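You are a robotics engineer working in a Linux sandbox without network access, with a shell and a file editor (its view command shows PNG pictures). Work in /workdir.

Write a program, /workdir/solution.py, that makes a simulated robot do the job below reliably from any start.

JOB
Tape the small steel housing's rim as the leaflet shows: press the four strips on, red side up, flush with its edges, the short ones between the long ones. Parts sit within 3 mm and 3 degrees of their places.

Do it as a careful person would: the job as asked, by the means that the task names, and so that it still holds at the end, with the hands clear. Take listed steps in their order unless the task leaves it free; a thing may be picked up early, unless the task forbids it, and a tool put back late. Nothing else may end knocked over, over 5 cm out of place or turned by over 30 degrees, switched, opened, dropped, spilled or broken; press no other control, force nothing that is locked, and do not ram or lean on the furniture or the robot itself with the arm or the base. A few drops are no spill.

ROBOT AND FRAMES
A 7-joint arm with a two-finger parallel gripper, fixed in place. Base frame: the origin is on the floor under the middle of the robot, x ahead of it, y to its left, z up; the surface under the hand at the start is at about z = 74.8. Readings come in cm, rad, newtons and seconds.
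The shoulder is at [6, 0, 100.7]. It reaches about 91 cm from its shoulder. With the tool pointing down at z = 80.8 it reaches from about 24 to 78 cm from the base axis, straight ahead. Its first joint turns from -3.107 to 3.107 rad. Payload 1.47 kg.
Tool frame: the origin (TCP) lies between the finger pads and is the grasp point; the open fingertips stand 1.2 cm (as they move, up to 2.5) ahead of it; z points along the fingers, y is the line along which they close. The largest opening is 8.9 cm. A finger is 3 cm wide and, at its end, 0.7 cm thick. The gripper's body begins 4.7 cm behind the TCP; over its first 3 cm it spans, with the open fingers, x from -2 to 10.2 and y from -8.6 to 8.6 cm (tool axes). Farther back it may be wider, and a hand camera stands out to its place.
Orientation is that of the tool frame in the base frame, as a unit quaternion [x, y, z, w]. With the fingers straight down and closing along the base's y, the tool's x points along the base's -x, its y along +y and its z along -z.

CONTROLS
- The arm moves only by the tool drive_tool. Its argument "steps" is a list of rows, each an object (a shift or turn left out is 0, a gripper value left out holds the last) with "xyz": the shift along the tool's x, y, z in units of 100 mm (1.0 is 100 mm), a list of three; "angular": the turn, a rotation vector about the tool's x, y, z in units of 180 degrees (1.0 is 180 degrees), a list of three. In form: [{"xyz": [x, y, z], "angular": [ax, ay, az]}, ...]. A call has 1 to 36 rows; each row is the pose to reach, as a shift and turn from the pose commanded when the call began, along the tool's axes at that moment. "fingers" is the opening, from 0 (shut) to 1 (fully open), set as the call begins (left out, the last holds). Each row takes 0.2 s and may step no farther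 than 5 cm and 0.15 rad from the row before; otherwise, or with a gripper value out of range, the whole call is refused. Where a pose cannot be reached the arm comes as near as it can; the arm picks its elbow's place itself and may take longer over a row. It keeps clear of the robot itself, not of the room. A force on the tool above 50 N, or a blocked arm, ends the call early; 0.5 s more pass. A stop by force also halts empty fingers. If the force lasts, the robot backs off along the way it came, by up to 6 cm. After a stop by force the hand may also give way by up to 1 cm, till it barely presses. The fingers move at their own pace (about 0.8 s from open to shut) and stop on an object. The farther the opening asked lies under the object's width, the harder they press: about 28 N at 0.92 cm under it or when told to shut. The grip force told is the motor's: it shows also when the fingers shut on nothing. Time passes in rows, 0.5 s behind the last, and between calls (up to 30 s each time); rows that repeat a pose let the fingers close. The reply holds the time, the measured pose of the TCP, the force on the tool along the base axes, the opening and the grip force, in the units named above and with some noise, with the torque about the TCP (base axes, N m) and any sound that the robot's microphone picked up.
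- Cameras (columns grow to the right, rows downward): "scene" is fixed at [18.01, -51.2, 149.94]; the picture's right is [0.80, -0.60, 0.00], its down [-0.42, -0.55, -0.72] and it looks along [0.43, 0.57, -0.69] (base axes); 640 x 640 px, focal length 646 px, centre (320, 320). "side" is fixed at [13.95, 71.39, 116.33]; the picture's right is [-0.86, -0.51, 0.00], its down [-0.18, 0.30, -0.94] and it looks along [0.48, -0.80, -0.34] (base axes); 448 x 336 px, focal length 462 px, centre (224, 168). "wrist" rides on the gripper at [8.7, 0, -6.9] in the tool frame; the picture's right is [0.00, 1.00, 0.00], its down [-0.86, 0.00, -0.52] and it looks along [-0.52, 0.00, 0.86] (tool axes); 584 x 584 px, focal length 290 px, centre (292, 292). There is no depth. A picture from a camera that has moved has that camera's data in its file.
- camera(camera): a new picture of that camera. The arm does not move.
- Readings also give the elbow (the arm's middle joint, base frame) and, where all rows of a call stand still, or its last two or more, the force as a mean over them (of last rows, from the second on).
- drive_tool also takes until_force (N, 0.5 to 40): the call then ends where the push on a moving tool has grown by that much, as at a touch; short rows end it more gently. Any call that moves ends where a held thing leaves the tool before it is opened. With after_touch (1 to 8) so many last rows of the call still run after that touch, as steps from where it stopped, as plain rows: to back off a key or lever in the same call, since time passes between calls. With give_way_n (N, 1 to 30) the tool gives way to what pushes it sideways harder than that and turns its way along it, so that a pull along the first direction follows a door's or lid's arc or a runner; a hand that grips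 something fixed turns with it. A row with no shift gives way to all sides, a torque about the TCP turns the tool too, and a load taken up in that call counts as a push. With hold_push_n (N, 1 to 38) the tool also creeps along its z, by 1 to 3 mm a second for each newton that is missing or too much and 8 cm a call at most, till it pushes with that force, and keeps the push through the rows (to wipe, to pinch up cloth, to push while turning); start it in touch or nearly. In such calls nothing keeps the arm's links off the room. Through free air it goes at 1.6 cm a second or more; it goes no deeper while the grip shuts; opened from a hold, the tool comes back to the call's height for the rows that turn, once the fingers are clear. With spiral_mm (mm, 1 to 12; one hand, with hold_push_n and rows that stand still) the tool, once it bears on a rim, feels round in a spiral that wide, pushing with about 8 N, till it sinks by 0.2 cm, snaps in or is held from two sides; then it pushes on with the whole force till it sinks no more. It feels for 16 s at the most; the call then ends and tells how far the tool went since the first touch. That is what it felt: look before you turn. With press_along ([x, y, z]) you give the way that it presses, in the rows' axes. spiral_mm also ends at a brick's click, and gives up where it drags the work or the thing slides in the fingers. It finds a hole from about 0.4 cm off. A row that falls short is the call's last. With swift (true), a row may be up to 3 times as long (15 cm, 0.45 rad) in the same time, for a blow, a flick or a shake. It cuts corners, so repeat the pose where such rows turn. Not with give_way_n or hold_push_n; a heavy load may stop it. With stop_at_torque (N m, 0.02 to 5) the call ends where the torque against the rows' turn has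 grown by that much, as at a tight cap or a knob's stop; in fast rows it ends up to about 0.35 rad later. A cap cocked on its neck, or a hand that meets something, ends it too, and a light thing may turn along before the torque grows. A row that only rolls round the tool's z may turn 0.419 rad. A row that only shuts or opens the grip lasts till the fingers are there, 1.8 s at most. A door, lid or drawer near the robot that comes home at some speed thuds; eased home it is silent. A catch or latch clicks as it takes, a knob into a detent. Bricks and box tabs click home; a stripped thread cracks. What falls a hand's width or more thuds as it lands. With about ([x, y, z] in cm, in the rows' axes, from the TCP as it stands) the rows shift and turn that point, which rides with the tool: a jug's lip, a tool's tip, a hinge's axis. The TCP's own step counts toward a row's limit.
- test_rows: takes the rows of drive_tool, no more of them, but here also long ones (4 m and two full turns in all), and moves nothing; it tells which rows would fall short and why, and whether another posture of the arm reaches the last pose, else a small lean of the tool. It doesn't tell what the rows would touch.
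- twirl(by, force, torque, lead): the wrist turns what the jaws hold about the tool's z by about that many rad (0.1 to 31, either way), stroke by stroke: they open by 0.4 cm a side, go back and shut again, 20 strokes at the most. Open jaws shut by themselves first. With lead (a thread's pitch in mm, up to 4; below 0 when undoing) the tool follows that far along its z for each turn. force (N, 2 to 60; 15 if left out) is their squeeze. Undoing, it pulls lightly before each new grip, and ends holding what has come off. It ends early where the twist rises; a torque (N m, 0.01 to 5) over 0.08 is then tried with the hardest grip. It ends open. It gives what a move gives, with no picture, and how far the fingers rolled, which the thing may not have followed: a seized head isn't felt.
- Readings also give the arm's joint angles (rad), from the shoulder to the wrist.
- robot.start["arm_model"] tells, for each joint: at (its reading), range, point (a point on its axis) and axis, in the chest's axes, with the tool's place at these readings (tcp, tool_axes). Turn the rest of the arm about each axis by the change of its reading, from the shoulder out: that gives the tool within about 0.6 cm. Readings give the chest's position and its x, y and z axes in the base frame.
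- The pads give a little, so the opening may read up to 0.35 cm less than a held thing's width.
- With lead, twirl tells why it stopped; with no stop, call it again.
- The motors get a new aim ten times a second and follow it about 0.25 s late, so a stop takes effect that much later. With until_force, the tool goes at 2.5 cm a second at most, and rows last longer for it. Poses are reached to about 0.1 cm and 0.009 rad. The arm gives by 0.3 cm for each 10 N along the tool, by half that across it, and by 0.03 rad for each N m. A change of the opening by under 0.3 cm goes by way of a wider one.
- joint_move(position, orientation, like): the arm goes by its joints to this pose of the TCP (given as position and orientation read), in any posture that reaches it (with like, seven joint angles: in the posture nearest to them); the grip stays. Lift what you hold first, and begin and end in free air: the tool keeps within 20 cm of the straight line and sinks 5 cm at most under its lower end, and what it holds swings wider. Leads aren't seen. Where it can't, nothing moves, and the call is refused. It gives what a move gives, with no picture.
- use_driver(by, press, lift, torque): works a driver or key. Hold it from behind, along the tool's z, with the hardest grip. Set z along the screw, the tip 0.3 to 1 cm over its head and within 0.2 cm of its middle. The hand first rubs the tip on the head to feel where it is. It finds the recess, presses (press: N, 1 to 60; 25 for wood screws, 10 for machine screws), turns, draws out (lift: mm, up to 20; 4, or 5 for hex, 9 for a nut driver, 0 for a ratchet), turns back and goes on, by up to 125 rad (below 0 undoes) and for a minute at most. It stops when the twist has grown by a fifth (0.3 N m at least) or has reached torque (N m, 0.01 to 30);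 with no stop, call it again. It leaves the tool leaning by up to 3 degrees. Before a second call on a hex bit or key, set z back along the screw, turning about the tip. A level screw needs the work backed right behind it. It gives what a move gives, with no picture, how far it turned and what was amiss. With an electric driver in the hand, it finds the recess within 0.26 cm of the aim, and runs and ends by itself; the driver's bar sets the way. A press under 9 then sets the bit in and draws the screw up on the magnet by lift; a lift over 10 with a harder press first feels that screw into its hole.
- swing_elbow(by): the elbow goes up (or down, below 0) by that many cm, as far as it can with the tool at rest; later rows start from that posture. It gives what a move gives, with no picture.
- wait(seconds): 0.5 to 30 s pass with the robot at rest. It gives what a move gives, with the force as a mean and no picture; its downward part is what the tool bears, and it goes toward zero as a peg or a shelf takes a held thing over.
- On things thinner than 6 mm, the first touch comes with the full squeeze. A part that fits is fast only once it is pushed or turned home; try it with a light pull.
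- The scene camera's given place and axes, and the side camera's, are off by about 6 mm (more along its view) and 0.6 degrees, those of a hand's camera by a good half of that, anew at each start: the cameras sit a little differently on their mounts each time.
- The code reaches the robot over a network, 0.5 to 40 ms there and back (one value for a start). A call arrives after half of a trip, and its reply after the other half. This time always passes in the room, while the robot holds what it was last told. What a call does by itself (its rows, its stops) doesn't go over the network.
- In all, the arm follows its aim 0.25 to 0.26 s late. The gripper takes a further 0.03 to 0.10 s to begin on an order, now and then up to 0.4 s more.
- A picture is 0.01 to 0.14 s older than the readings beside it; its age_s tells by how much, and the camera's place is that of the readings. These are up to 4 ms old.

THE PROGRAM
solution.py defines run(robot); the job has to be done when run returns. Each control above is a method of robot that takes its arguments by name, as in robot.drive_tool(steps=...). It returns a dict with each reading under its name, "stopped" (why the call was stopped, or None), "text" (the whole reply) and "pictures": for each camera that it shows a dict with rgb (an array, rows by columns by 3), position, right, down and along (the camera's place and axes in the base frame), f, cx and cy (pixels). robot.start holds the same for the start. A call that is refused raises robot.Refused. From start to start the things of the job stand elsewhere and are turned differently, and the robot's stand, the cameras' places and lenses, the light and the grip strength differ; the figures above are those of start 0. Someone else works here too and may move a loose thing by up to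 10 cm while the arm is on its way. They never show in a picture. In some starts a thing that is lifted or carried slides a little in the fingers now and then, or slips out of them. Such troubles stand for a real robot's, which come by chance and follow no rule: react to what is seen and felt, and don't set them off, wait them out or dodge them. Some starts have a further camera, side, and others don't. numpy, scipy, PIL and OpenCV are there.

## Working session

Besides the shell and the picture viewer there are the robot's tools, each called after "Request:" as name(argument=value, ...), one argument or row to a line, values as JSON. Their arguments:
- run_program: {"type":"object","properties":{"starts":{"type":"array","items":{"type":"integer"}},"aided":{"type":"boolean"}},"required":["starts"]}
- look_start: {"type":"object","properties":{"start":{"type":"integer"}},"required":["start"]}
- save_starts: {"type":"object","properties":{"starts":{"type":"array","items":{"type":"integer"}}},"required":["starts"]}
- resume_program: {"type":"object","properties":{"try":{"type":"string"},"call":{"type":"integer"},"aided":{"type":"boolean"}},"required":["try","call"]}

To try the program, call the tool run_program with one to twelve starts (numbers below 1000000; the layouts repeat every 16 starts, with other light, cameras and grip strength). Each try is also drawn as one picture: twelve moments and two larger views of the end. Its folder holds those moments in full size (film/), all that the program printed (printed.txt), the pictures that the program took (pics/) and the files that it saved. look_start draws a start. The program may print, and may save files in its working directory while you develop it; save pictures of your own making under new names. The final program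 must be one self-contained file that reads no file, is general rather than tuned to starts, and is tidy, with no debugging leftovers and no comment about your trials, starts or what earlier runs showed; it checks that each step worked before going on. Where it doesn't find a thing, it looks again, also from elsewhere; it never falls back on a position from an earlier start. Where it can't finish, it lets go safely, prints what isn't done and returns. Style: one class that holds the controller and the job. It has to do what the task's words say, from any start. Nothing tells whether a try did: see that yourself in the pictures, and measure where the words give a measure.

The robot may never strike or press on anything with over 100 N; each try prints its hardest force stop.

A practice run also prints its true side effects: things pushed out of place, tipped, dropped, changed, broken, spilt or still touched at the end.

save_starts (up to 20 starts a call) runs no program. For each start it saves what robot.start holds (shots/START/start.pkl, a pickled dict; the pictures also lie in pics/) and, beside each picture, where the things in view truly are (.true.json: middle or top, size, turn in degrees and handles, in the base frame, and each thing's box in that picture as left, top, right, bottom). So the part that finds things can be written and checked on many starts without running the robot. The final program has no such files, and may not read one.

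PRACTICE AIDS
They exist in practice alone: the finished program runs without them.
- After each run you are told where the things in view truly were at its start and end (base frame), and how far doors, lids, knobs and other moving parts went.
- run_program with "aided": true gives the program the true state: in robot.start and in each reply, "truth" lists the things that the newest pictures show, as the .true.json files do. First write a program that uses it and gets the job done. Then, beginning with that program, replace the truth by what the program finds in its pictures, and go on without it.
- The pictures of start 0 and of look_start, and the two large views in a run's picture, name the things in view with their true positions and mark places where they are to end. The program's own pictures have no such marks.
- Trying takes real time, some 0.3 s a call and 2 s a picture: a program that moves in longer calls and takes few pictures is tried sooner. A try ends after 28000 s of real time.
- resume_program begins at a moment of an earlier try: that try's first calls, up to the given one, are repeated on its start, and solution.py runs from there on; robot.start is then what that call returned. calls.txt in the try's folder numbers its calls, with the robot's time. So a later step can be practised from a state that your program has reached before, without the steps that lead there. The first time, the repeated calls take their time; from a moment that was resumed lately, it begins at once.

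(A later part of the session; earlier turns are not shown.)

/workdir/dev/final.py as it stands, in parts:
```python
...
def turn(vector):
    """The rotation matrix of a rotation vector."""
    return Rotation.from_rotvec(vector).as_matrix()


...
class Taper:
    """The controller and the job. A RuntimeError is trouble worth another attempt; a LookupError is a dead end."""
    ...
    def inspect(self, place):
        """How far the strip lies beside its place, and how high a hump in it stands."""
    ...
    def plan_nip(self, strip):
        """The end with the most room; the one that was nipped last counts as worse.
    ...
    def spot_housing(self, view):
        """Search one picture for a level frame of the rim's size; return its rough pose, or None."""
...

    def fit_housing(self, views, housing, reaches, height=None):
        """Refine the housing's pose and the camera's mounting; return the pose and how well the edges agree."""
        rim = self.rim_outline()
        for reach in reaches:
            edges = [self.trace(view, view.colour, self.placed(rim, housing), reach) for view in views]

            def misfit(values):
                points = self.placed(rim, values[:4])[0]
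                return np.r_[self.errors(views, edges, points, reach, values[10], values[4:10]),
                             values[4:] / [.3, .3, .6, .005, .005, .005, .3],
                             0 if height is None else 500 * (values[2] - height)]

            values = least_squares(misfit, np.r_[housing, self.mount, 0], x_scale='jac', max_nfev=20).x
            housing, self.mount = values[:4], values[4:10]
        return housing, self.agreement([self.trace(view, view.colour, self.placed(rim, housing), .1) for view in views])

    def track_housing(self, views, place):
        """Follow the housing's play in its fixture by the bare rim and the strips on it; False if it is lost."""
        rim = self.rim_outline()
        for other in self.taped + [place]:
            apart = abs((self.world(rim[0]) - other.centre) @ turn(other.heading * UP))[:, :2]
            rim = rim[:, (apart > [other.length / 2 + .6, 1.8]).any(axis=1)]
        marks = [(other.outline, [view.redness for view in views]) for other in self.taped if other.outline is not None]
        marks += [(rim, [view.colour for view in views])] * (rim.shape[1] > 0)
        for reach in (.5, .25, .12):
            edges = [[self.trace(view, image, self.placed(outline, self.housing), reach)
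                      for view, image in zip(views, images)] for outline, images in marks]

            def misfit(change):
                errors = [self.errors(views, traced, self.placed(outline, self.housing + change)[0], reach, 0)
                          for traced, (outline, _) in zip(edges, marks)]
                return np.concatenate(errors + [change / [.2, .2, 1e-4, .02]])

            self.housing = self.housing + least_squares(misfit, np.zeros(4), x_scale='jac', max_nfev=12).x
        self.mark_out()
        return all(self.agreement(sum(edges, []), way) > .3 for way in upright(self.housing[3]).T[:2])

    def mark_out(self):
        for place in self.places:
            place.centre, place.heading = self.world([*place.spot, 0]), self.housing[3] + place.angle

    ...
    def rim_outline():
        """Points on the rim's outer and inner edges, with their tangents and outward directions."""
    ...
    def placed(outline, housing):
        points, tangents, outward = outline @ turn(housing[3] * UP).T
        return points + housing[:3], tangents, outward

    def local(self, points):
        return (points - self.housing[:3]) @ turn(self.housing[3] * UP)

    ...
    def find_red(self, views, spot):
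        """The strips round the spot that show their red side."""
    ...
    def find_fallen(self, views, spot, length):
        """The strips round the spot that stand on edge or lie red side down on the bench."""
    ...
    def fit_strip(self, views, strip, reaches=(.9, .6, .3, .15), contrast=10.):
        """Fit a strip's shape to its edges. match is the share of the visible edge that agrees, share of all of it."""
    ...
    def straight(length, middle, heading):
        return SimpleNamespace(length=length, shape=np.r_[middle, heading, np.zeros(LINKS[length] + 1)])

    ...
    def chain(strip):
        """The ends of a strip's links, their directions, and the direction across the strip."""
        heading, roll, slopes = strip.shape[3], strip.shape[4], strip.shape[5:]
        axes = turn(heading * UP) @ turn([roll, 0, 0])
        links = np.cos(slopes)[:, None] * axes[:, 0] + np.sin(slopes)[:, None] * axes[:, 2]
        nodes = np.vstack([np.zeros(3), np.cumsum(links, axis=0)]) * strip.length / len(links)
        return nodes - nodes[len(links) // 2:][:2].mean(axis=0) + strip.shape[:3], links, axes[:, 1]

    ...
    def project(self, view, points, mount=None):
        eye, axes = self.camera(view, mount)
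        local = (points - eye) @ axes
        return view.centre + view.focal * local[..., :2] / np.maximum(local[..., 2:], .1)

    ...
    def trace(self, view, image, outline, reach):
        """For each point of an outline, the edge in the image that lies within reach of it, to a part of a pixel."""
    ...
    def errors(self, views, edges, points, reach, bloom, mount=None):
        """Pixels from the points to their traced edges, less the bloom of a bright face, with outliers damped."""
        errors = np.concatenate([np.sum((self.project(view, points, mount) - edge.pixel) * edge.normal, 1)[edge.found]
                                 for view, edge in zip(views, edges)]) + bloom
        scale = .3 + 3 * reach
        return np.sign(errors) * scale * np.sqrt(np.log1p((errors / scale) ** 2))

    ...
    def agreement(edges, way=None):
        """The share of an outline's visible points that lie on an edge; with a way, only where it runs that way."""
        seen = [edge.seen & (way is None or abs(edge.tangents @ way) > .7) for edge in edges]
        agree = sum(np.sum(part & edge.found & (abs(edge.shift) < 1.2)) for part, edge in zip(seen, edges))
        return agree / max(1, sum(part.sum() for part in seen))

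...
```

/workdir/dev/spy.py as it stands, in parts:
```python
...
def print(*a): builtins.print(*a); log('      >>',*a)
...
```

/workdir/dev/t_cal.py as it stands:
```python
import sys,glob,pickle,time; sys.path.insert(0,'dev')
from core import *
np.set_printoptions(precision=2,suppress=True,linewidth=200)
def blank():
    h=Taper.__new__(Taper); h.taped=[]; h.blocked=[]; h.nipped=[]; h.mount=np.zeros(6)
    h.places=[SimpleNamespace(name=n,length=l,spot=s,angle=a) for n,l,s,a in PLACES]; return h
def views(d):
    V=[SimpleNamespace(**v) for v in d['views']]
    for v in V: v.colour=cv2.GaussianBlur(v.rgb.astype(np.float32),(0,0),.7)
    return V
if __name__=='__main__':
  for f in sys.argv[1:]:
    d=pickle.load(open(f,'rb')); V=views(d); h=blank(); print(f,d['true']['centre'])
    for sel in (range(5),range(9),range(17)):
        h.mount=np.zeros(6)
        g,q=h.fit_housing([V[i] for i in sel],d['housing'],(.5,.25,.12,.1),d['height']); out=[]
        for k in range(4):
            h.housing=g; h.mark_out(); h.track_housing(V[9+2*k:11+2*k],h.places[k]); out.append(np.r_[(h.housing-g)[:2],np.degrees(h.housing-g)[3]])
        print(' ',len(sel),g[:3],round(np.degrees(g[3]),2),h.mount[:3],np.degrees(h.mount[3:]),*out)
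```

View /workdir/runs/092_start129/film.png

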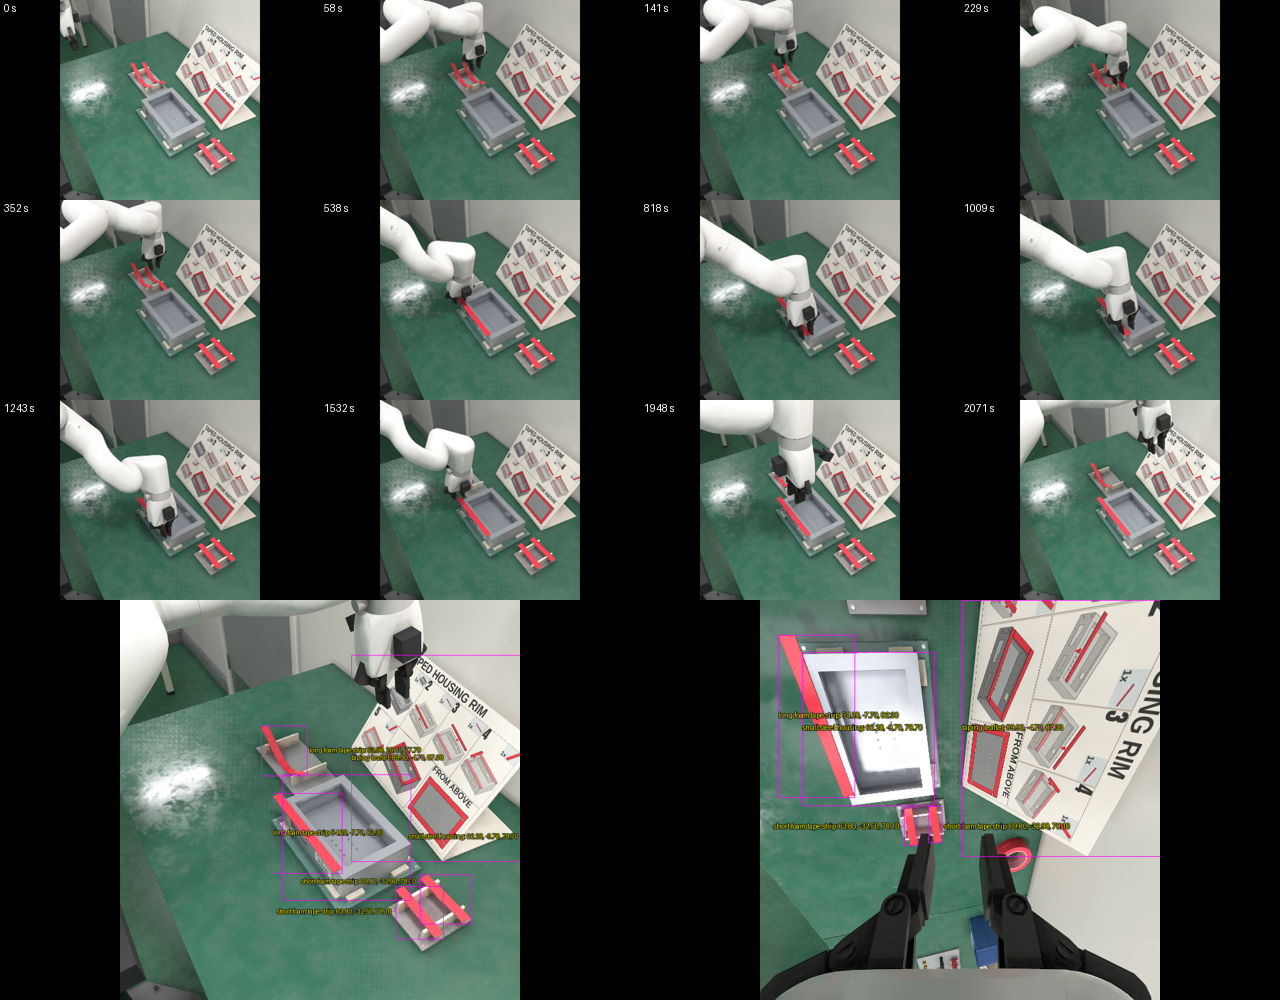

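View /workdir/runs/092_start137/film.png

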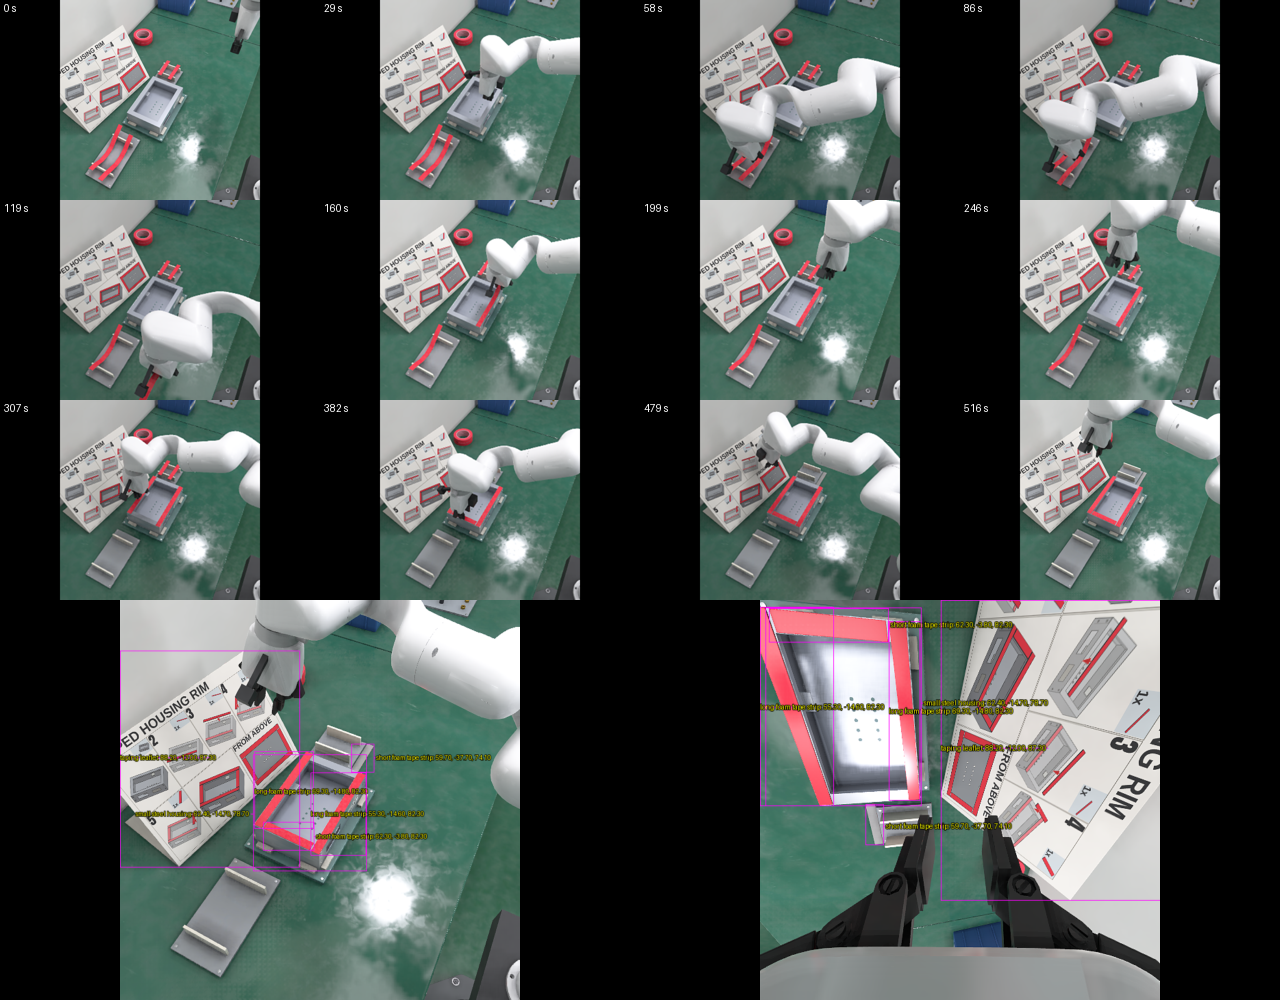

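```bash
cd /workdir && ls runs/092_start129/pics | head -30; cat runs/092_start129/pics/$(ls runs/092_start129/pics | grep json | sed -n 3p); echo; cat dev/mont.py; cat dev/t_cal4.py | head -60
```

```text
000_scene.json
000_scene.png
000_side.json
000_side.png
000_wrist.json
000_wrist.png
005_wrist.json
005_wrist.png
008_wrist.json
008_wrist.png
010_wrist.json
010_wrist.png
012_wrist.json
012_wrist.png
015_wrist.json
015_wrist.png
017_wrist.json
017_wrist.png
029_wrist.json
029_wrist.png
031_wrist.json
031_wrist.png
033_wrist.json
033_wrist.png
036_wrist.json
036_wrist.png
038_wrist.json
038_wrist.png
040_wrist.json
040_wrist.png
{"position": [29.0, 30.68, 108.38], "right": [-0.0006, 1.0, 0.0012], "down": [0.8562, -0.0001, 0.5166], "along": [0.5166, 0.0012, -0.8562], "f": 290.0, "cx": 292.0, "cy": 292.0, "age_s": 0.042}
import sys,cv2,numpy as np
# usage: mont.py out cols size files...
out,cols,size=sys.argv[1],int(sys.argv[2]),int(sys.argv[3]); ims=[]
for f in sys.argv[4:]:
    crop=None
    if '@' in f: f,c=f.split('@'); crop=list(map(int,c.split(',')))
    im=cv2.imread(f)
    if crop: im=im[crop[1]:crop[3],crop[0]:crop[2]]
    k=size/max(im.shape[:2]); im=cv2.resize(im,None,fx=k,fy=k,interpolation=cv2.INTER_CUBIC if k>1 else cv2.INTER_AREA)
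    ims.append((im,f.split('/')[-1]))
Hh=max(i.shape[0] for i,_ in ims); W=max(i.shape[1] for i,_ in ims); o=[]
for im,n in ims:
    c=np.zeros((Hh,W,3),np.uint8); c[:im.shape[0],:im.shape[1]]=im; cv2.putText(c,n,(3,14),0,0.45,(0,255,255),1); o.append(c)
while len(o)%cols: o.append(np.zeros_like(o[0]))
cv2.imwrite(out,np.vstack([np.hstack(o[i:i+cols]) for i in range(0,len(o),cols)]))
import sys; sys.path.insert(0,'dev')
from t_cal import *
np.set_printoptions(precision=3,suppress=True,linewidth=200)
for f in sys.argv[1:]:
    d=pickle.load(open(f,'rb')); V=views(d)[:9]; h=blank(); t=np.array(d['true']['centre'][:2])
    M=Rotation.from_matrix([v.tool[1].T@v.axes for v in V]).mean().as_matrix(); out=[]
    W=np.mean([Rotation.from_matrix(v.axes@(v.tool[1]@M).T).as_rotvec() for v in V],0)
    for mode in (0,1):
        for v in V:
            v.eye=v.tool[0]+v.tool[1]@LENS
            if mode: v.axes=v.tool[1]@M
        h.mount=np.zeros(6); g,q=h.fit_housing(V,d['housing'],(.5,.25,.12,.1),d['height']); out.append(np.r_[g[:2]-t,np.degrees(g[3])+90,q])
    print(f,*out,np.degrees(W), M.round(4).ravel() if 0 else '')
print(M)
```

```bash
cd /workdir && ls runs/092_start137/pics | tail -50 | tr '\n' ' '; cat runs/092_start137/printed.txt; tail -60 runs/092_start137/calls.txt | tr '\n' ';'
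```

```text
265_wrist.json 265_wrist.png 267_wrist.json 267_wrist.png 302_wrist.json 302_wrist.png 304_wrist.json 304_wrist.png 306_wrist.json 306_wrist.png 308_wrist.json 308_wrist.png 310_wrist.json 310_wrist.png 324_wrist.json 324_wrist.png 326_wrist.json 326_wrist.png 328_wrist.json 328_wrist.png 330_wrist.json 330_wrist.png 332_wrist.json 332_wrist.png 334_wrist.json 334_wrist.png 340_scene.json 340_scene.png 341_wrist.json 341_wrist.png 343_scene.json 343_scene.png 346_wrist.json 346_wrist.png 348_wrist.json 348_wrist.png 350_wrist.json 350_wrist.png 352_wrist.json 352_wrist.png 354_wrist.json 354_wrist.png 356_wrist.json 356_wrist.png 358_wrist.json 358_wrist.png 360_wrist.json 360_wrist.png 363_wrist.json 363_wrist.png near long strip: the strip slipped out of the fingers; trying again
near long strip: it is not flush with the rim; laying it again
right short strip: the strip slipped out of the fingers; trying again
right short strip: it lies where the fingers cannot get at it
not done: right short strip
264 424.2 s drive_tool;265 424.2 s camera;266 425.6 s drive_tool;267 425.6 s camera;268 429.3 s drive_tool;269 429.3 s camera;270 430.8 s drive_tool;271 430.8 s camera;272 432.1 s drive_tool;273 432.1 s camera;274 435.7 s drive_tool;275 437.0 s drive_tool;276 441.5 s drive_tool;277 443.0 s drive_tool;278 444.7 s drive_tool;279 445.8 s drive_tool;280 447.4 s drive_tool;281 448.9 s drive_tool;282 450.2 s drive_tool;283 451.7 s drive_tool;284 453.0 s drive_tool;285 454.9 s drive_tool;286 454.9 s camera;287 456.5 s drive_tool;288 456.5 s camera;289 458.2 s drive_tool;290 458.2 s camera;291 466.1 s drive_tool;292 466.1 s camera;293 467.6 s drive_tool;294 467.6 s camera;295 469.2 s drive_tool;296 469.2 s camera;297 478.9 s drive_tool;298 480.4 s drive_tool;299 481.7 s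 drive_tool;300 484.1 s joint_move;301 484.1 s camera;302 485.6 s camera;303 488.7 s joint_move;304 488.7 s camera;305 491.2 s joint_move;306 492.5 s drive_tool;307 492.6 s camera;308 498.4 s drive_tool;309 498.4 s camera;310 500.7 s drive_tool;311 500.7 s camera;312 502.6 s drive_tool;313 502.6 s camera;314 506.2 s drive_tool;315 506.2 s camera;316 508.3 s drive_tool;317 508.3 s camera;318 511.9 s drive_tool;319 511.9 s camera;320 513.8 s drive_tool;321 513.8 s camera;322 516.1 s drive_tool;323 516.1 s camera;
```

```bash
cd /workdir && cat > dev/off.py <<'E'
"""Offline: rebuild views from a try's saved pictures."""
import sys,json,glob,importlib.util,numpy as np,cv2
from types import SimpleNamespace as NS
np.set_printoptions(precision=3,suppress=True,linewidth=200)
def load(path='/workdir/dev/final.py'):
    sp=importlib.util.spec_from_file_location('fin',path); m=importlib.util.module_from_spec(sp); sp.loader.exec_module(m); return m
def pic(f):
    d=json.load(open(f[:-4]+'.json')); d['rgb']=cv2.imread(f)[...,::-1].copy(); return d
def taper(F,run):
    w=pic(run+'/pics/000_wrist.png')
    axes=np.column_stack([w['right'],w['down'],w['along']]); la=F.turn(np.radians([-24.39,-24.42,87.59]))
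    R=axes@la.T; p=np.array(w['position'])-R@[8.67,0,-6.94]
    start=dict(position=p,orientation=F.Rotation.from_matrix(R).as_quat(),pictures=dict(wrist=w,scene=pic(run+'/pics/000_scene.png')))
    return F.Taper(NS(start=start))
def view(F,h,f):
    w=pic(f); axes=np.column_stack([w['right'],w['down'],w['along']]); R=axes@h.lens_axes.T
    h.position,h.axes=np.array(w['position'])-R@h.lens,R
    return h.view(w)
def wrists(run): return sorted(glob.glob(run+'/pics/*_wrist.png'),key=lambda f:int(f.split('/')[-1].split('_')[0]))[1:]
def draw(h,v,pts,col=(0,255,0),im=None):
    im=v.rgb[...,::-1].copy() if im is None else im
    for p in h.project(v,pts): cv2.circle(im,tuple(np.round(p*8).astype(int)),8,col,-1,shift=3)
    return im
E
cat > dev/t_h.py <<'E'
from off import *
F=load(); run=sys.argv[1]; h=taper(F,run); W=wrists(run)
for n in ('scene','wrist'): print(n,h.spot_housing(h.view(h.robot.start['pictures'][n])))
V=[view(F,h,f) for f in W[:9]]
c=h.spot_housing(V[0]); print('closer',c)
if c[3]>0: c[3]-=np.pi
g,m=h.fit_housing(V[:1],c,(1.,.6,.3)); print('first',g,m,h.mount)
for r in (.9,.5,.25,.12,.1):
    g,m=h.fit_housing(V,g,(r,),82.2); print(r,g,m,h.mount)
ims=[draw(h,v,h.placed(h.rim_outline(),g)[0]) for v in V]
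cv2.imwrite('/tmp/h.png',cv2.resize(np.vstack([np.hstack(ims[i:i+3]) for i in (0,3,6)]),None,fx=.8,fy=.8,interpolation=cv2.INTER_AREA))
E
cd dev && python t_h.py ../runs/092_start129; cat ../runs/092_start129/pics/000_wrist.json;  cat ../runs/092_start130/pics/000_wrist.json
```

```text
scene [63.287 -8.544 82.8    1.536]
wrist None
closer [61.242 -9.509 81.467  1.536]
first [61.311 -9.497 82.082 -1.572] 0.9635416666666666 [-0.    -0.    -0.     0.     0.001  0.001]
0.9 [61.241 -8.773 82.2   -1.572] 0.757496740547588 [-0.768  0.114 -0.084 -0.001  0.002  0.001]
0.5 [61.252 -8.737 82.2   -1.571] 0.8087467362924282 [-0.78   0.125 -0.086 -0.     0.002  0.   ]
0.25 [61.255 -8.735 82.2   -1.571] 0.8036529680365296 [-0.792  0.112 -0.092 -0.001  0.002  0.001]
0.12 [61.255 -8.737 82.2   -1.571] 0.7984344422700587 [-0.808  0.104 -0.093 -0.001  0.003  0.001]
0.1 [61.254 -8.737 82.2   -1.571] 0.7977821265492498 [-0.811  0.103 -0.093 -0.001  0.003  0.001]
{"position": [29.0, 30.68, 108.38], "right": [-0.0006, 1.0, 0.0012], "down": [0.8562, -0.0001, 0.5166], "along": [0.5166, 0.0012, -0.8562], "f": 290.0, "cx": 292.0, "cy": 292.0, "age_s": 0.042}{"position": [30.03, -6.61, 112.1], "right": [-0.0001, 1.0, -0.001], "down": [0.856, 0.0006, 0.5169], "along": [0.5169, -0.0009, -0.856], "f": 290.0, "cx": 292.0, "cy": 292.0, "age_s": 0.028}
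```

View /tmp/h.png

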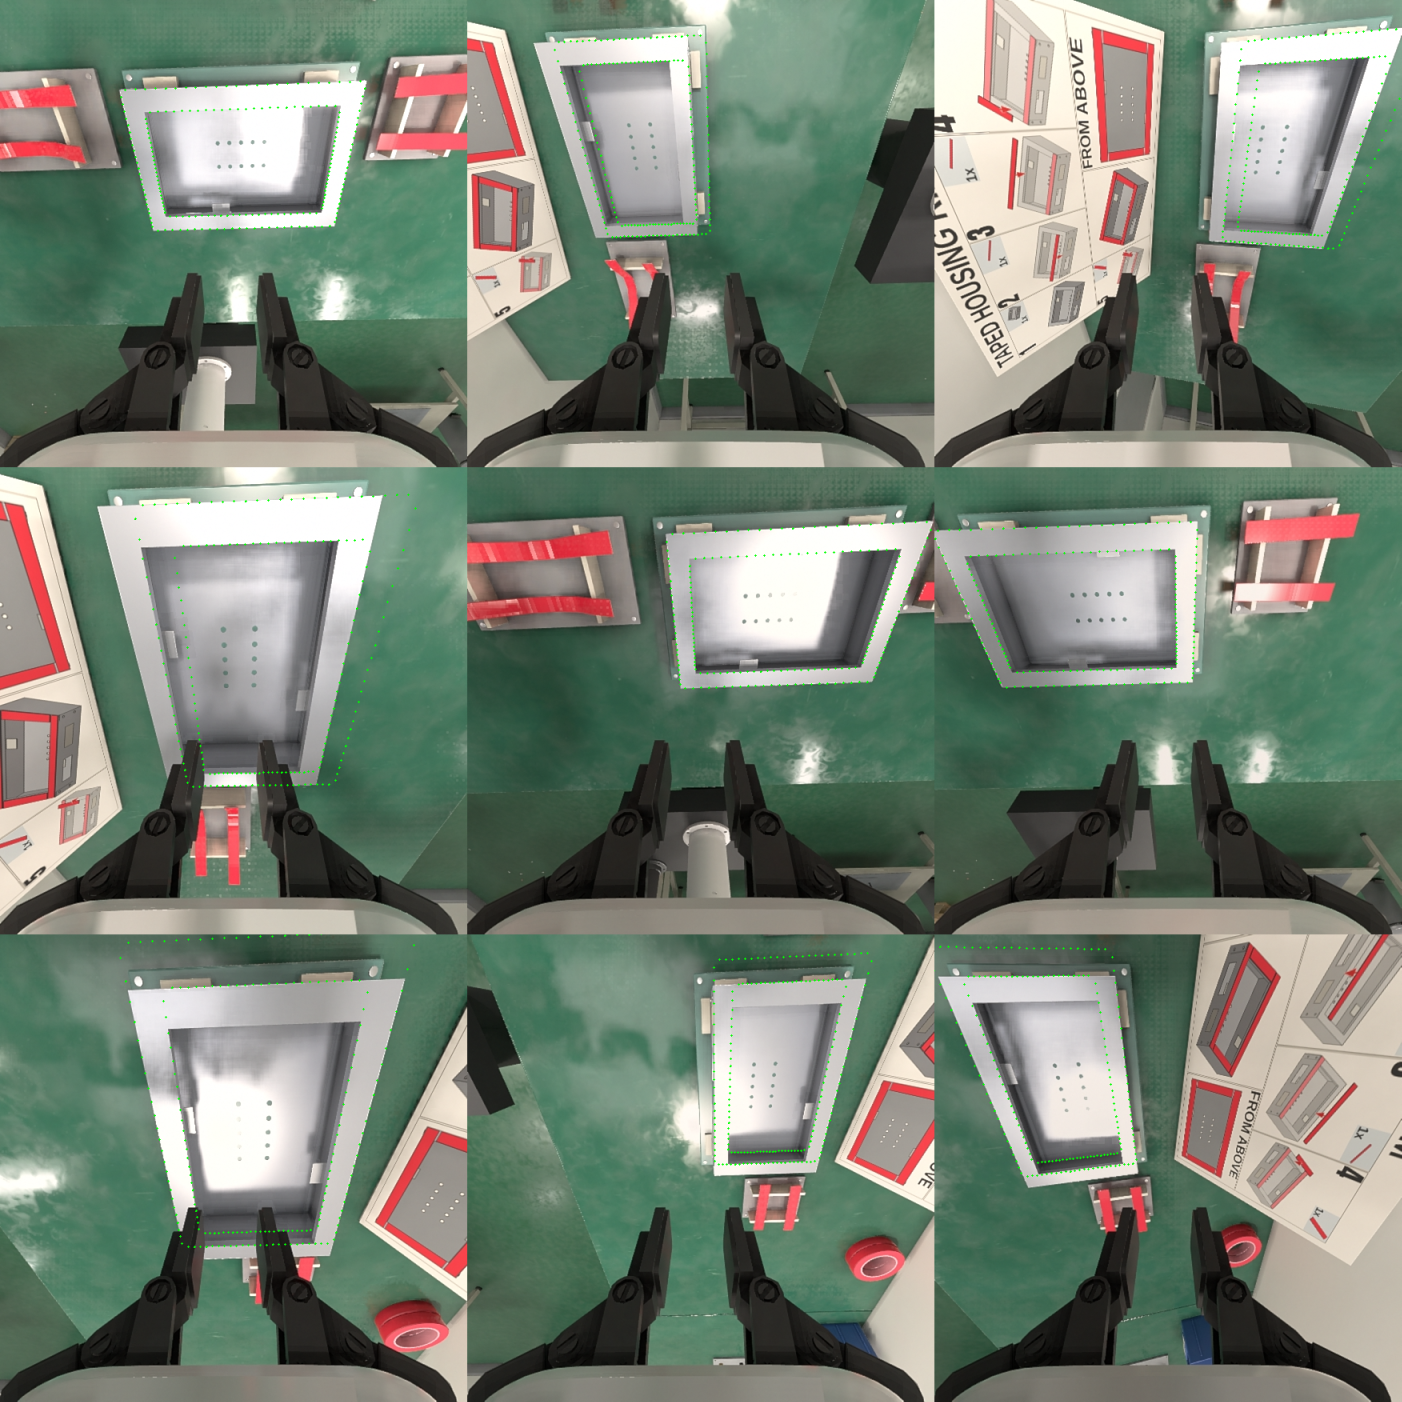

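```bash
cd /workdir/dev && cat > t_137.py <<'E'
from off import *
F=load(); run='../runs/092_start137'; h=taper(F,run); W=wrists(run)
V=[view(F,h,f) for f in W[:9]]
c=h.spot_housing(V[0]); c[3]-=np.pi*(c[3]>0)
g,m=h.fit_housing(V[:1],c,(1.,.6,.3)); g,m=h.fit_housing(V,g,(.9,.5,.25,.12,.1),82.2); print(g,m,h.mount); h.housing=g; h.mark_out(); h.taped=h.places[:3]
for ns in ((324,326,328),(330,332,334)):
    V=[view(F,h,f'{run}/pics/{n}_wrist.png') for n in ns]; spot=np.array([60,-37,76.])
    for k in (h.find_red(V,spot),h.find_fallen(V,spot,F.SHORT)):
        for s in k: print(ns,s.length,h.local(s.shape[:3]),np.degrees(s.shape[3:]),s.face,s.match,s.share,s.sure)
s=k[0]
h.floor=.05-F.DEPTH
try: print(h.plan_nip(s))
except LookupError as e: print(e)
E
python t_137.py; python mont.py /tmp/m.png 3 460 ../runs/092_start137/pics/{324,326,328,330,332,334}_wrist.png
```

```text
[ 62.227 -14.604  82.2    -1.571] 0.9583057577763071 [ 0.086  0.341  0.113 -0.008 -0.002 -0.007]
(324, 326, 328) 11.4 [ 9.187 15.253 -6.026] [74.071 93.537 -2.354 -5.962 -5.181 -6.027  1.979] [-0.975  0.215  0.062] 0.8037383177570093 0.6304347826086957 FalseTraceback (most recent call last):
  File "/workdir/dev/t_137.py", line 10, in <module>
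    s=k[0]
      ~^^^
IndexError: list index out of range
```

View /tmp/m.png

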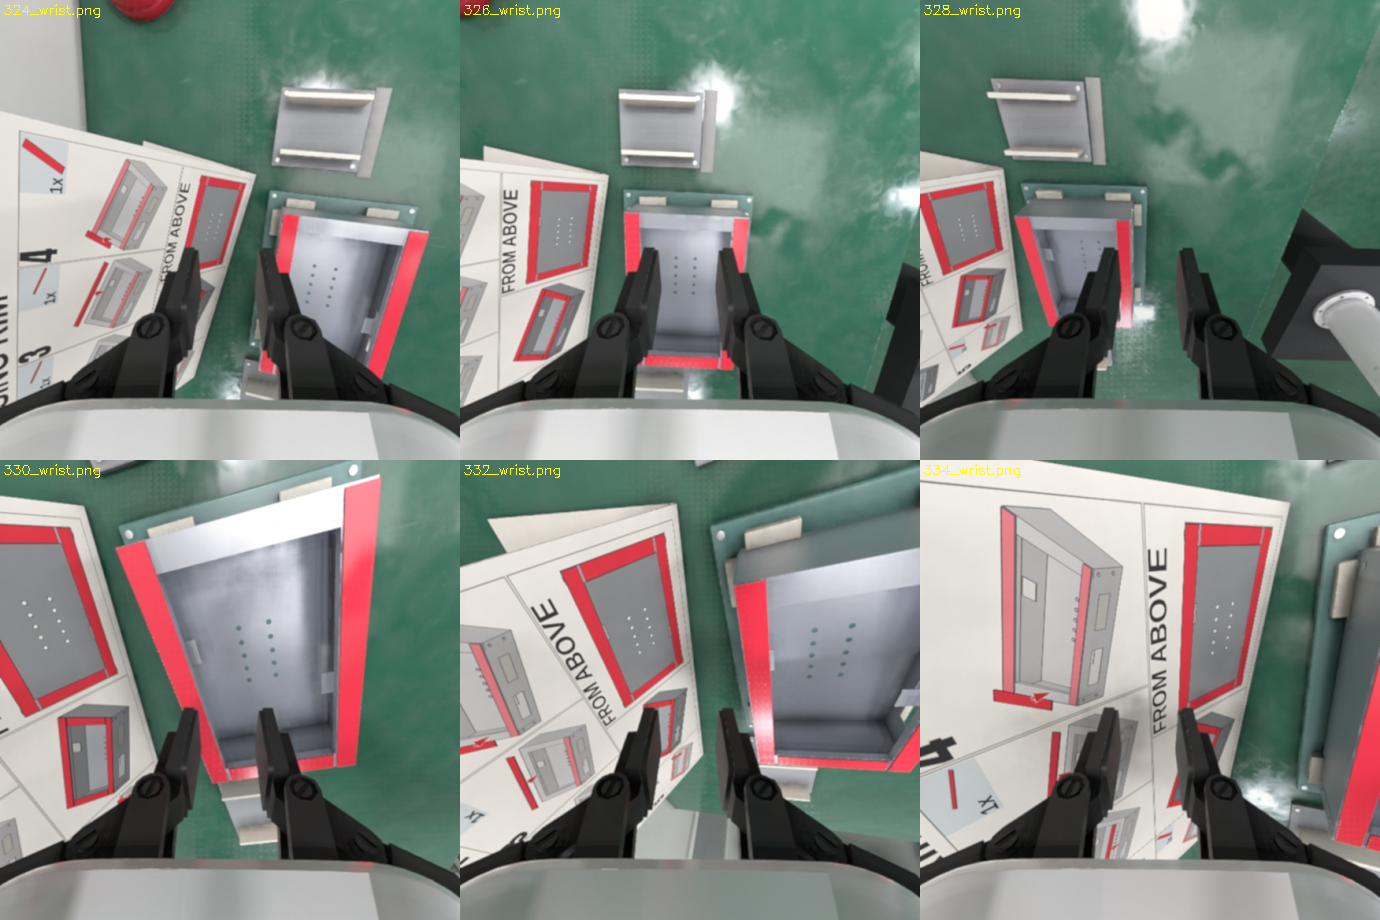

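```bash
cd /workdir/dev && cat > t_128.py <<'E'
from off import *
F=load(); run=sys.argv[1]; h=taper(F,run); W=wrists(run)
V=[view(F,h,f) for f in W[:9]]
c=h.spot_housing(V[0]); c[3]-=np.pi*(c[3]>0)
g,m=h.fit_housing(V[:1],c,(1.,.6,.3)); g,m=h.fit_housing(V,g,(.9,.5,.25,.12,.1),82.2); print(g,m,h.mount); h.housing=g; h.mark_out()
num=lambda f:int(f.split('/')[-1].split('_')[0])
groups=[]
for f in W[9:]:
    if groups and num(f)-num(groups[-1][-1])<=2: groups[-1].append(f)
    else: groups.append([f])
place=h.places[int(sys.argv[2])]
for gr in groups[:int(sys.argv[3])]:
    V=[view(F,h,f) for f in gr[:2]]
    if len(gr) in (2,5,8):
        h.look=lambda *a,**k:V; h.find_housing=lambda *a:print('LOST')
        fits=[]; fs=h.fit_strip
        r=h.inspect(place)
        s=h.fit_strip(V,h.straight(place.length,place.centre+.2*F.UP,place.heading),(1.3,.7,.3,.15))
        n=(h.chain(s)[0]-place.centre)@F.turn(place.heading*F.UP)
        print([num(f) for f in gr],np.round(r,2),'x',n[:,0].mean().round(2),'y',n[:,1].round(2)[[0,-1]],'z',n[:,2].round(2),round(s.match,2),h.housing)
    else: print([num(f) for f in gr])
E
python t_128.py ../runs/092_start128 0 24
```

```text
[57.195 -4.647 82.2   -1.572] 0.9646302250803859 [ 0.177  0.127  0.137  0.002 -0.002 -0.001]
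[36, 38, 40]
the housing is not where it was; looking for it again
LOST
[57, 59] [inf inf] x -0.0 y [ 0. -0.] z [0.2 0.2 0.2 0.2 0.2 0.2 0.2 0.2] 0.0 [57.195 -4.647 82.2   -1.572]
[62]
[89, 91, 93]
[120, 122, 124]
[148, 150, 152]
[176, 178, 180]
[206, 208, 210, 212, 214] [0.3  0.08] x 0.28 y [0.01 0.11] z [0.26 0.23 0.19 0.19 0.11 0.13 0.12 0.24] 1.0 [57.2   -4.636 82.2   -1.572]
[239, 241, 243, 245, 247] [0.12 0.45] x 0.09 y [ 0.08 -0.04] z [0.17 0.15 0.14 0.18 0.68 0.29 0.3  0.09] 1.0 [57.177 -4.618 82.2   -1.574]
[269, 271, 273, 275, 277] [0.11 0.61] x 0.04 y [-0.08 -0.1 ] z [0.29 0.29 0.28 0.25 0.9  0.36 0.21 0.16] 1.0 [57.232 -4.607 82.2   -1.573]
[300, 302, 304, 306, 308] [0.15 0.68] x 0.01 y [0.03 0.15] z [0.28 0.22 0.2  0.3  0.94 0.34 0.16 0.12] 1.0 [57.186 -4.606 82.2   -1.572]
[326, 328, 330, 332]
[335]
[351, 353, 355, 357, 359] [0.1  0.71] x -0.04 y [-0.1  -0.06] z [0.19 0.19 0.17 0.31 0.95 0.29 0.08 0.09] 1.0 [57.309 -4.553 82.2   -1.572]
[375, 377, 379]
[397, 399, 401, 403, 405] [0.08 0.54] x 0.03 y [-0.08 -0.01] z [0.28 0.28 0.23 0.21 0.83 0.43 0.31 0.1 ] 1.0 [57.291 -4.549 82.2   -1.573]
[429]
[432, 434, 436, 438]
[460, 462, 464, 466, 468] [0.43 0.17] x 0.12 y [-0.3   0.47] z [ 0.19  0.13  0.11  0.24 -0.03  0.03  0.02  0.19] 1.0 [57.13  -4.71  82.2   -1.571]
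[495, 497, 499, 501, 503] [0.36 0.06] x -0.0 y [ 0.2 -0.4] z [0.25 0.15 0.15 0.2  0.14 0.15 0.03 0.26] 1.0 [57.188 -4.595 82.2   -1.57 ]
[523, 525] [0.14 0.04] x 0.05 y [-0.08 -0.13] z [0.17 0.15 0.14 0.16 0.09 0.06 0.05 0.17] 1.0 [57.099 -4.553 82.2   -1.571]
[567, 569, 571, 573, 575, 577, 579, 581] [0.13 0.03] x 0.06 y [-0.07 -0.12] z [0.24 0.24 0.22 0.2  0.2  0.2  0.21 0.19] 1.0 [57.109 -4.585 82.2   -1.571]
[607, 609, 611, 613, 615] [0.1  0.05] x 0.03 y [ 0.11 -0.02] z [0.25 0.22 0.22 0.18 0.17 0.17 0.16 0.14] 1.0 [57.087 -4.595 82.2   -1.573]
[634, 636] [0.14 0.03] x 0.06 y [-0.12 -0.13] z [0.22 0.22 0.21 0.2  0.18 0.19 0.17 0.18] 1.0 [57.225 -4.56  82.2   -1.574]
```

View /workdir/runs/092_start128/film.png

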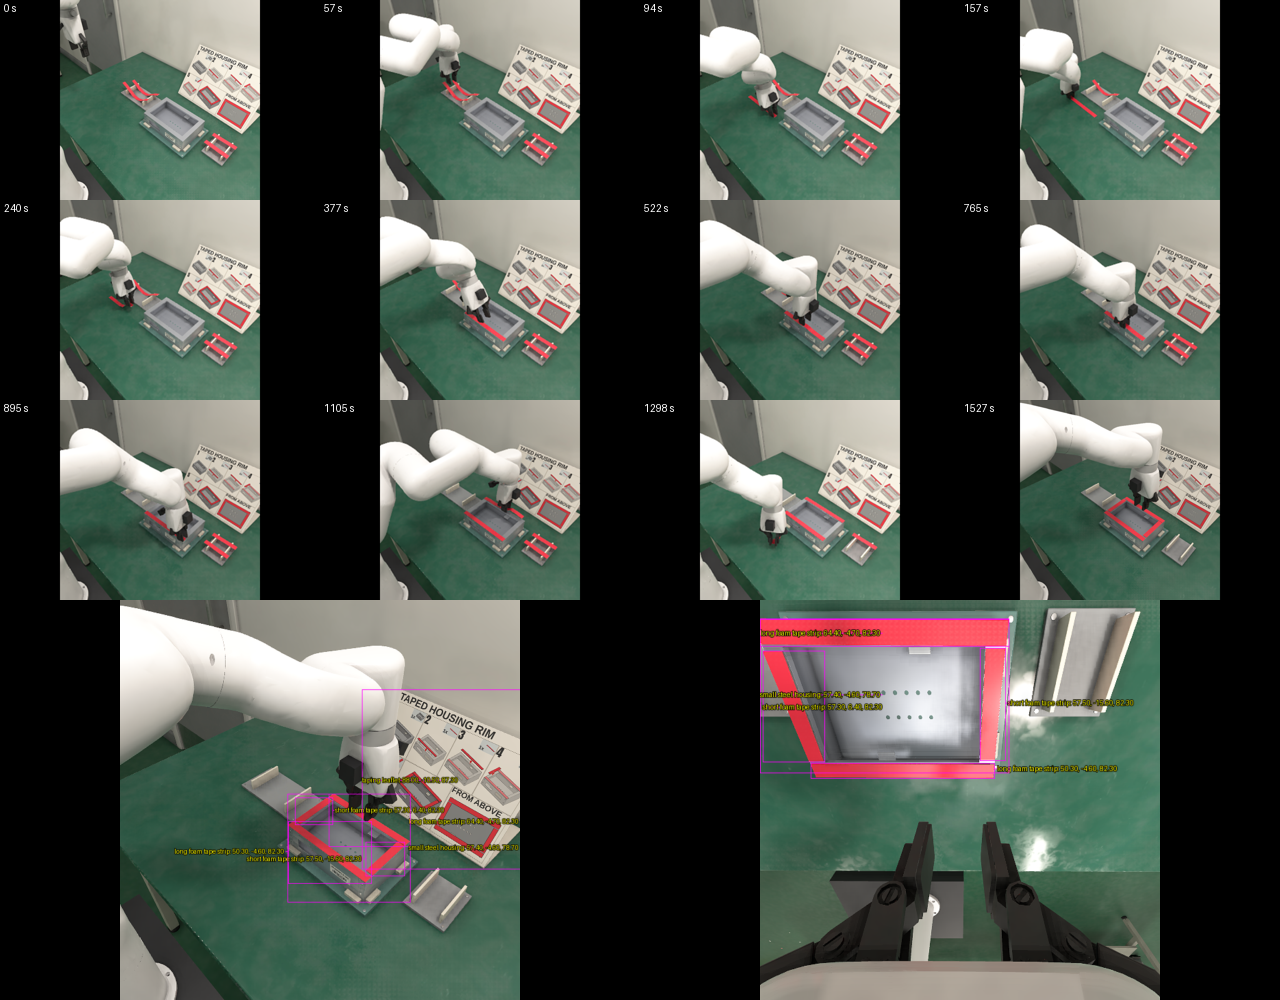

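```bash
cd /workdir/dev && python - <<'E'
s=open('final.py').read()
old=s[s.index("    def fit_housing("):s.index("    def track_housing(")]
new='''    def fit_housing(self, views, housing, reaches, height=None):
        """Refine the housing's pose and the camera's mounting; return the pose and how well the worst view agrees."""
        rim = self.rim_outline()
        outlines = [self.aligned(view, self.placed(rim, housing)) for view in views]
        for reach in reaches:
            edges = [self.trace(view, view.colour, outline, reach) for view, outline in zip(views, outlines)]

            def misfit(values):
                points = self.placed(rim, values[:4])[0]
                return np.r_[self.errors(views, edges, points, reach, values[10], values[4:10]),
                             values[4:] / [.3, .3, .6, .005, .005, .005, .3],
                             0 if height is None else 500 * (values[2] - height)]

            values = least_squares(misfit, np.r_[housing, self.mount, 0], x_scale='jac', max_nfev=20).x
            housing, self.mount = values[:4], values[4:10]
            outlines = [self.placed(rim, housing)] * len(views)
        return housing, min(self.agreement([self.trace(view, view.colour, outlines[0], .1)]) for view in views)

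    def aligned(self, view, outline):
        """The outline, shifted to where it covers most edges in this one picture."""
        edges = np.linalg.norm(np.gradient(view.colour, axis=(0, 1)), axis=(0, 3))
        edges = cv2.blur(edges / (edges + 6), (3, 3))
        shifts = np.mgrid[-3.5:3.6:.25, -3.5:3.6:.25, -2:2.1:.5].reshape(3, -1).T
        pixels = self.project(view, outline[0] + shifts[:, None])
        cover = map_coordinates(edges, pixels[..., ::-1].T, order=1).sum(axis=0)
        return outline[0] + shifts[cover.argmax()], outline[1], outline[2]

'''
s=s.replace(old,new); open('final.py','w').write(s)
E
cat > t_h2.py <<'E'
from off import *
import time
F=load(); rng=np.random.default_rng(int(sys.argv[1])); amp=float(sys.argv[2])
for run in sys.argv[3:]:
    h=taper(F,run); W=wrists(run)
    V=[view(F,h,f) for f in W[:9]]; out=[]
    for k in range(2 if amp else 1):
        d=rng.normal(size=6)*amp*np.array([.35,.35,.6,.006,.006,.006])*k
        V=[view(F,h,f) for f in W[:9]]
        for v in V: v.eye=v.eye+v.axes@d[:3]; v.axes=v.axes@F.turn(d[3:])
        h.mount=np.zeros(6)
        c=h.spot_housing(V[0])
        if c is None: out.append('none'); continue
        c[3]-=np.pi*(c[3]>0); t=time.time()
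        g,m0=h.fit_housing(V[:1],c,(1.,.6,.3)); g,m=h.fit_housing(V,g,(.9,.5,.25,.12,.1),82.2)
        out.append(f'{g[0]:.2f} {g[1]:.2f} {np.degrees(g[3]):.2f} m {m0:.2f} {m:.2f} mount {h.mount[:3].round(1)} {time.time()-t:.0f}s')
    print(run[-12:],*out,sep=' | ',flush=True)
E
(python t_h2.py 0 2 ../runs/092_start1{28,29,30,31,32,33} > /tmp/a1.txt &  python t_h2.py 1 2 ../runs/092_start13{4,5,6,7,8,9} > /tmp/a2.txt; wait); cat /tmp/a1.txt /tmp/a2.txt
```

```text
092_start128 | 57.19 -4.65 -90.04 m 0.98 0.93 mount [0.2 0.1 0.1] 8s | 57.19 -4.65 -90.05 m 0.98 0.93 mount [-0.7 -0.6  1. ] 6s
092_start129 | 62.26 -9.74 -89.99 m 0.96 0.94 mount [ 0.1 -0.8 -0.6] 7s | 62.26 -9.74 -89.99 m 0.96 0.94 mount [-0.2 -1.5 -0.4] 7s
092_start130 | 62.38 -9.77 -90.00 m 0.98 0.95 mount [-0.  -0.2  0.1] 7s | 62.38 -9.77 -90.00 m 0.98 0.95 mount [ 0.7 -0.   0.3] 8s
092_start131 | 62.28 -9.74 -90.04 m 0.98 0.93 mount [-0.4  0.1 -0.4] 7s | 62.28 -9.74 -90.04 m 0.98 0.94 mount [-1.3 -0.4 -0.7] 7s
092_start132 | 57.21 0.46 -89.99 m 1.00 0.94 mount [0.  0.  0.7] 7s | 57.21 0.46 -89.99 m 1.00 0.94 mount [ 1.  -0.3  0.2] 7s
092_start133 | 62.45 -9.50 -90.04 m 1.00 0.58 mount [ 0.1 -0.1 -0. ] 8s | 62.45 -9.50 -90.04 m 1.00 0.58 mount [-1.  -1.  -0.8] 7s
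092_start134 | 57.23 -9.64 -89.99 m 0.97 0.92 mount [-0.2 -0.1  0.1] 6s | 57.23 -9.64 -89.99 m 0.96 0.92 mount [ 0.2 -0.5 -0.3] 7s
092_start135 | 57.24 -9.62 -89.99 m 0.99 0.88 mount [-0.2  0.1  0.6] 7s | 57.24 -9.62 -89.99 m 0.99 0.87 mount [0.3 0.3 0.6] 7s
092_start136 | 57.27 0.29 -89.90 m 0.97 0.95 mount [ 0.1 -0.4  0.2] 6s | 57.27 0.29 -89.90 m 0.97 0.95 mount [-1.4  0.4  0.7] 9s
092_start137 | 62.23 -14.60 -90.04 m 0.98 0.93 mount [0.1 0.3 0.1] 6s | 62.23 -14.60 -90.04 m 0.98 0.93 mount [0.1 1.  0.2] 8s
092_start138 | 62.32 0.23 -90.05 m 0.98 0.92 mount [ 0.3  0.1 -0.5] 7s | 62.32 0.23 -90.06 m 0.97 0.92 mount [-0.3  0.8 -1.6] 7s
092_start139 | 57.31 0.18 -90.06 m 0.95 0.90 mount [-0.  -0.2  0.4] 7s | 57.31 0.18 -90.06 m 0.95 0.90 mount [-0.2 -0.7  2.4] 7s
```

```bash
cd /workdir/dev && cat > t_h3.py <<'E'
from off import *
F=load()
for run in sys.argv[1:]:
    h=taper(F,run); W=wrists(run)
    V=[view(F,h,f) for f in W[:9]]
    c=h.spot_housing(V[0])
    if c is None: print(run,'none'); continue
    c[3]-=np.pi*(c[3]>0)
    g,m0=h.fit_housing(V[:1],c,(1.,.6,.3)); g,m=h.fit_housing(V,g,(.9,.5,.25,.12,.1),82.2)
    E=[h.trace(v,v.colour,h.placed(h.rim_outline(),g),.1) for v in V]
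    print(run[-12:],g[:2].round(2),np.round([h.agreement([e]) for e in E],2),h.mount[:3].round(1),flush=True)
ims=[draw(h,v,h.placed(h.rim_outline(),g)[0]) for v in V]
cv2.imwrite('/tmp/h.png',cv2.resize(np.vstack([np.hstack(ims[i:i+3]) for i in (0,3,6)]),None,fx=.8,fy=.8,interpolation=cv2.INTER_AREA))
E
for s in $(seq 100 127); do ls -d ../runs/*_start$s | while read r; do [ $(ls $r/pics | wc -l) -gt 70 ] && echo $r; done | head -1; done > /tmp/l.txt; (python t_h3.py $(head -14 /tmp/l.txt) > /tmp/a1.txt & python t_h3.py $(tail -14 /tmp/l.txt) > /tmp/a2.txt; wait); cat /tmp/a1.txt /tmp/a2.txt; python t_h3.py ../runs/092_start133
```

```text
067_start100 [57.24  0.24] [0.97 0.95 0.96 1.   0.95 1.   0.95 0.95 0.92] [ 0.1 -0.   0.2]
067_start101 [62.34 -9.72] [0.97 0.98 0.96 0.97 0.94 1.   0.95 0.96 0.95] [ 0.  -0.1  0.4]
067_start102 [57.4  -9.69] [0.98 0.96 0.97 0.99 0.93 1.   0.96 0.96 0.92] [ 0.1 -0.   0.5]
067_start103 [57.41 -9.74] [0.97 1.   0.96 1.   1.   0.98 0.93 0.95 0.95] [-0.1 -0.4  0.4]
068_start104 [57.22  0.3 ] [0.98 0.99 0.94 0.95 0.96 0.99 0.94 0.95 0.94] [ 0.1 -0.2  0.2]
068_start105 [ 62.4  -14.66] [1.   1.   0.98 0.95 0.97 0.99 1.   0.96 0.95] [-0.5  0.3  0.5]
068_start106 [62.29  0.41] [0.98 0.99 0.95 0.74 1.   0.94 0.98 0.94 0.94] [ 0.2  0.  -0.1]
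068_start107 [57.32  0.24] [0.99 0.96 0.97 0.99 0.95 0.99 0.99 0.95 0.92] [-0.1  0.1  0.3]
068_start108 [57.35 -9.6 ] [0.98 1.   0.98 1.   0.98 1.   0.96 0.96 0.95] [ 0.1 -0.1 -0.2]
068_start109 [57.36  0.47] [1.   1.   0.98 1.   0.99 0.99 0.99 0.98 0.95] [-0.2 -0.  -0.6]
068_start110 [62.34  0.27] [1.   1.   0.97 1.   0.99 1.   1.   0.94 0.95] [0.1 0.4 0.3]
068_start111 [57.25  0.21] [0.97 0.98 0.97 1.   0.95 1.   1.   0.96 0.92] [ 0.2 -0.2 -0.1]
068_start112 [57.19 -4.63] [0.97 0.98 0.97 1.   0.94 0.99 1.   0.95 0.91] [0.2 0.1 0.8]
068_start113 [62.39 -9.63] [0.97 1.   0.97 1.   0.99 0.94 0.98 0.96 0.94] [-0.2 -0.2 -0.1]
068_start114 [62.38 -9.59] [0.99 0.97 0.98 1.   0.96 0.99 1.   0.96 0.95] [-0.1  0.   0.7]
068_start115 [62.2  -9.63] [0.98 0.96 0.97 1.   0.95 1.   1.   0.94 0.96] [-0.1  0.2  0.7]
085_start116 [57.26  0.44] [0.96 0.98 0.94 0.99 0.99 0.98 0.94 0.92 0.94] [ 0.1  0.4 -0. ]
085_start117 [62.23 -9.68] [1.   0.99 0.95 1.   0.94 1.   0.89 0.94 0.95] [-0.4 -0.2 -0.5]
085_start118 [57.21 -9.66] [0.99 0.99 0.97 1.   0.94 0.99 0.98 0.96 0.93] [-0.3 -0.1 -0.2]
085_start119 [57.33 -9.59] [0.98 0.99 0.96 1.   0.99 0.94 0.99 0.92 0.95] [-0.5 -0.2  0.3]
085_start120 [57.39  0.36] [0.97 0.99 0.95 1.   0.98 0.99 1.   0.92 0.95] [0.1 0.4 0.5]
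085_start121 [ 62.42 -14.76] [0.99 0.99 0.96 0.99 0.97 1.   0.94 0.95 0.95] [ 0.  -0.1  0.5]
085_start122 [62.32  0.47] [0.96 0.99 0.89 0.96 0.99 0.94 0.94 0.91 0.88] [0.1 0.  0.4]
085_start123 [57.19  0.36] [0.99 0.98 0.96 0.96 0.94 1.   0.99 0.9  0.91] [-0.2 -0.   0.4]
085_start124 [57.25 -9.56] [0.99 0.98 0.97 0.96 0.94 1.   1.   0.95 0.91] [ 0.  -0.1  0.3]
085_start125 [57.4   0.43] [0.95 0.99 0.97 1.   1.   0.96 1.   0.97 0.94] [ 0.1  0.3 -0.7]
085_start126 [62.2   0.39] [0.98 0.99 0.94 1.   0.95 1.   0.96 0.91 0.94] [-0.  -0.1 -0.2]
085_start127 [57.3   0.24] [0.97 0.96 0.98 0.99 0.95 1.   1.   0.96 0.95] [ 0.3 -0.2  0. ]
092_start133 [62.45 -9.5 ] [0.99 0.99 0.97 0.58 0.94 0.98 0.99 0.82 0.92] [ 0.1 -0.1 -0. ]
```

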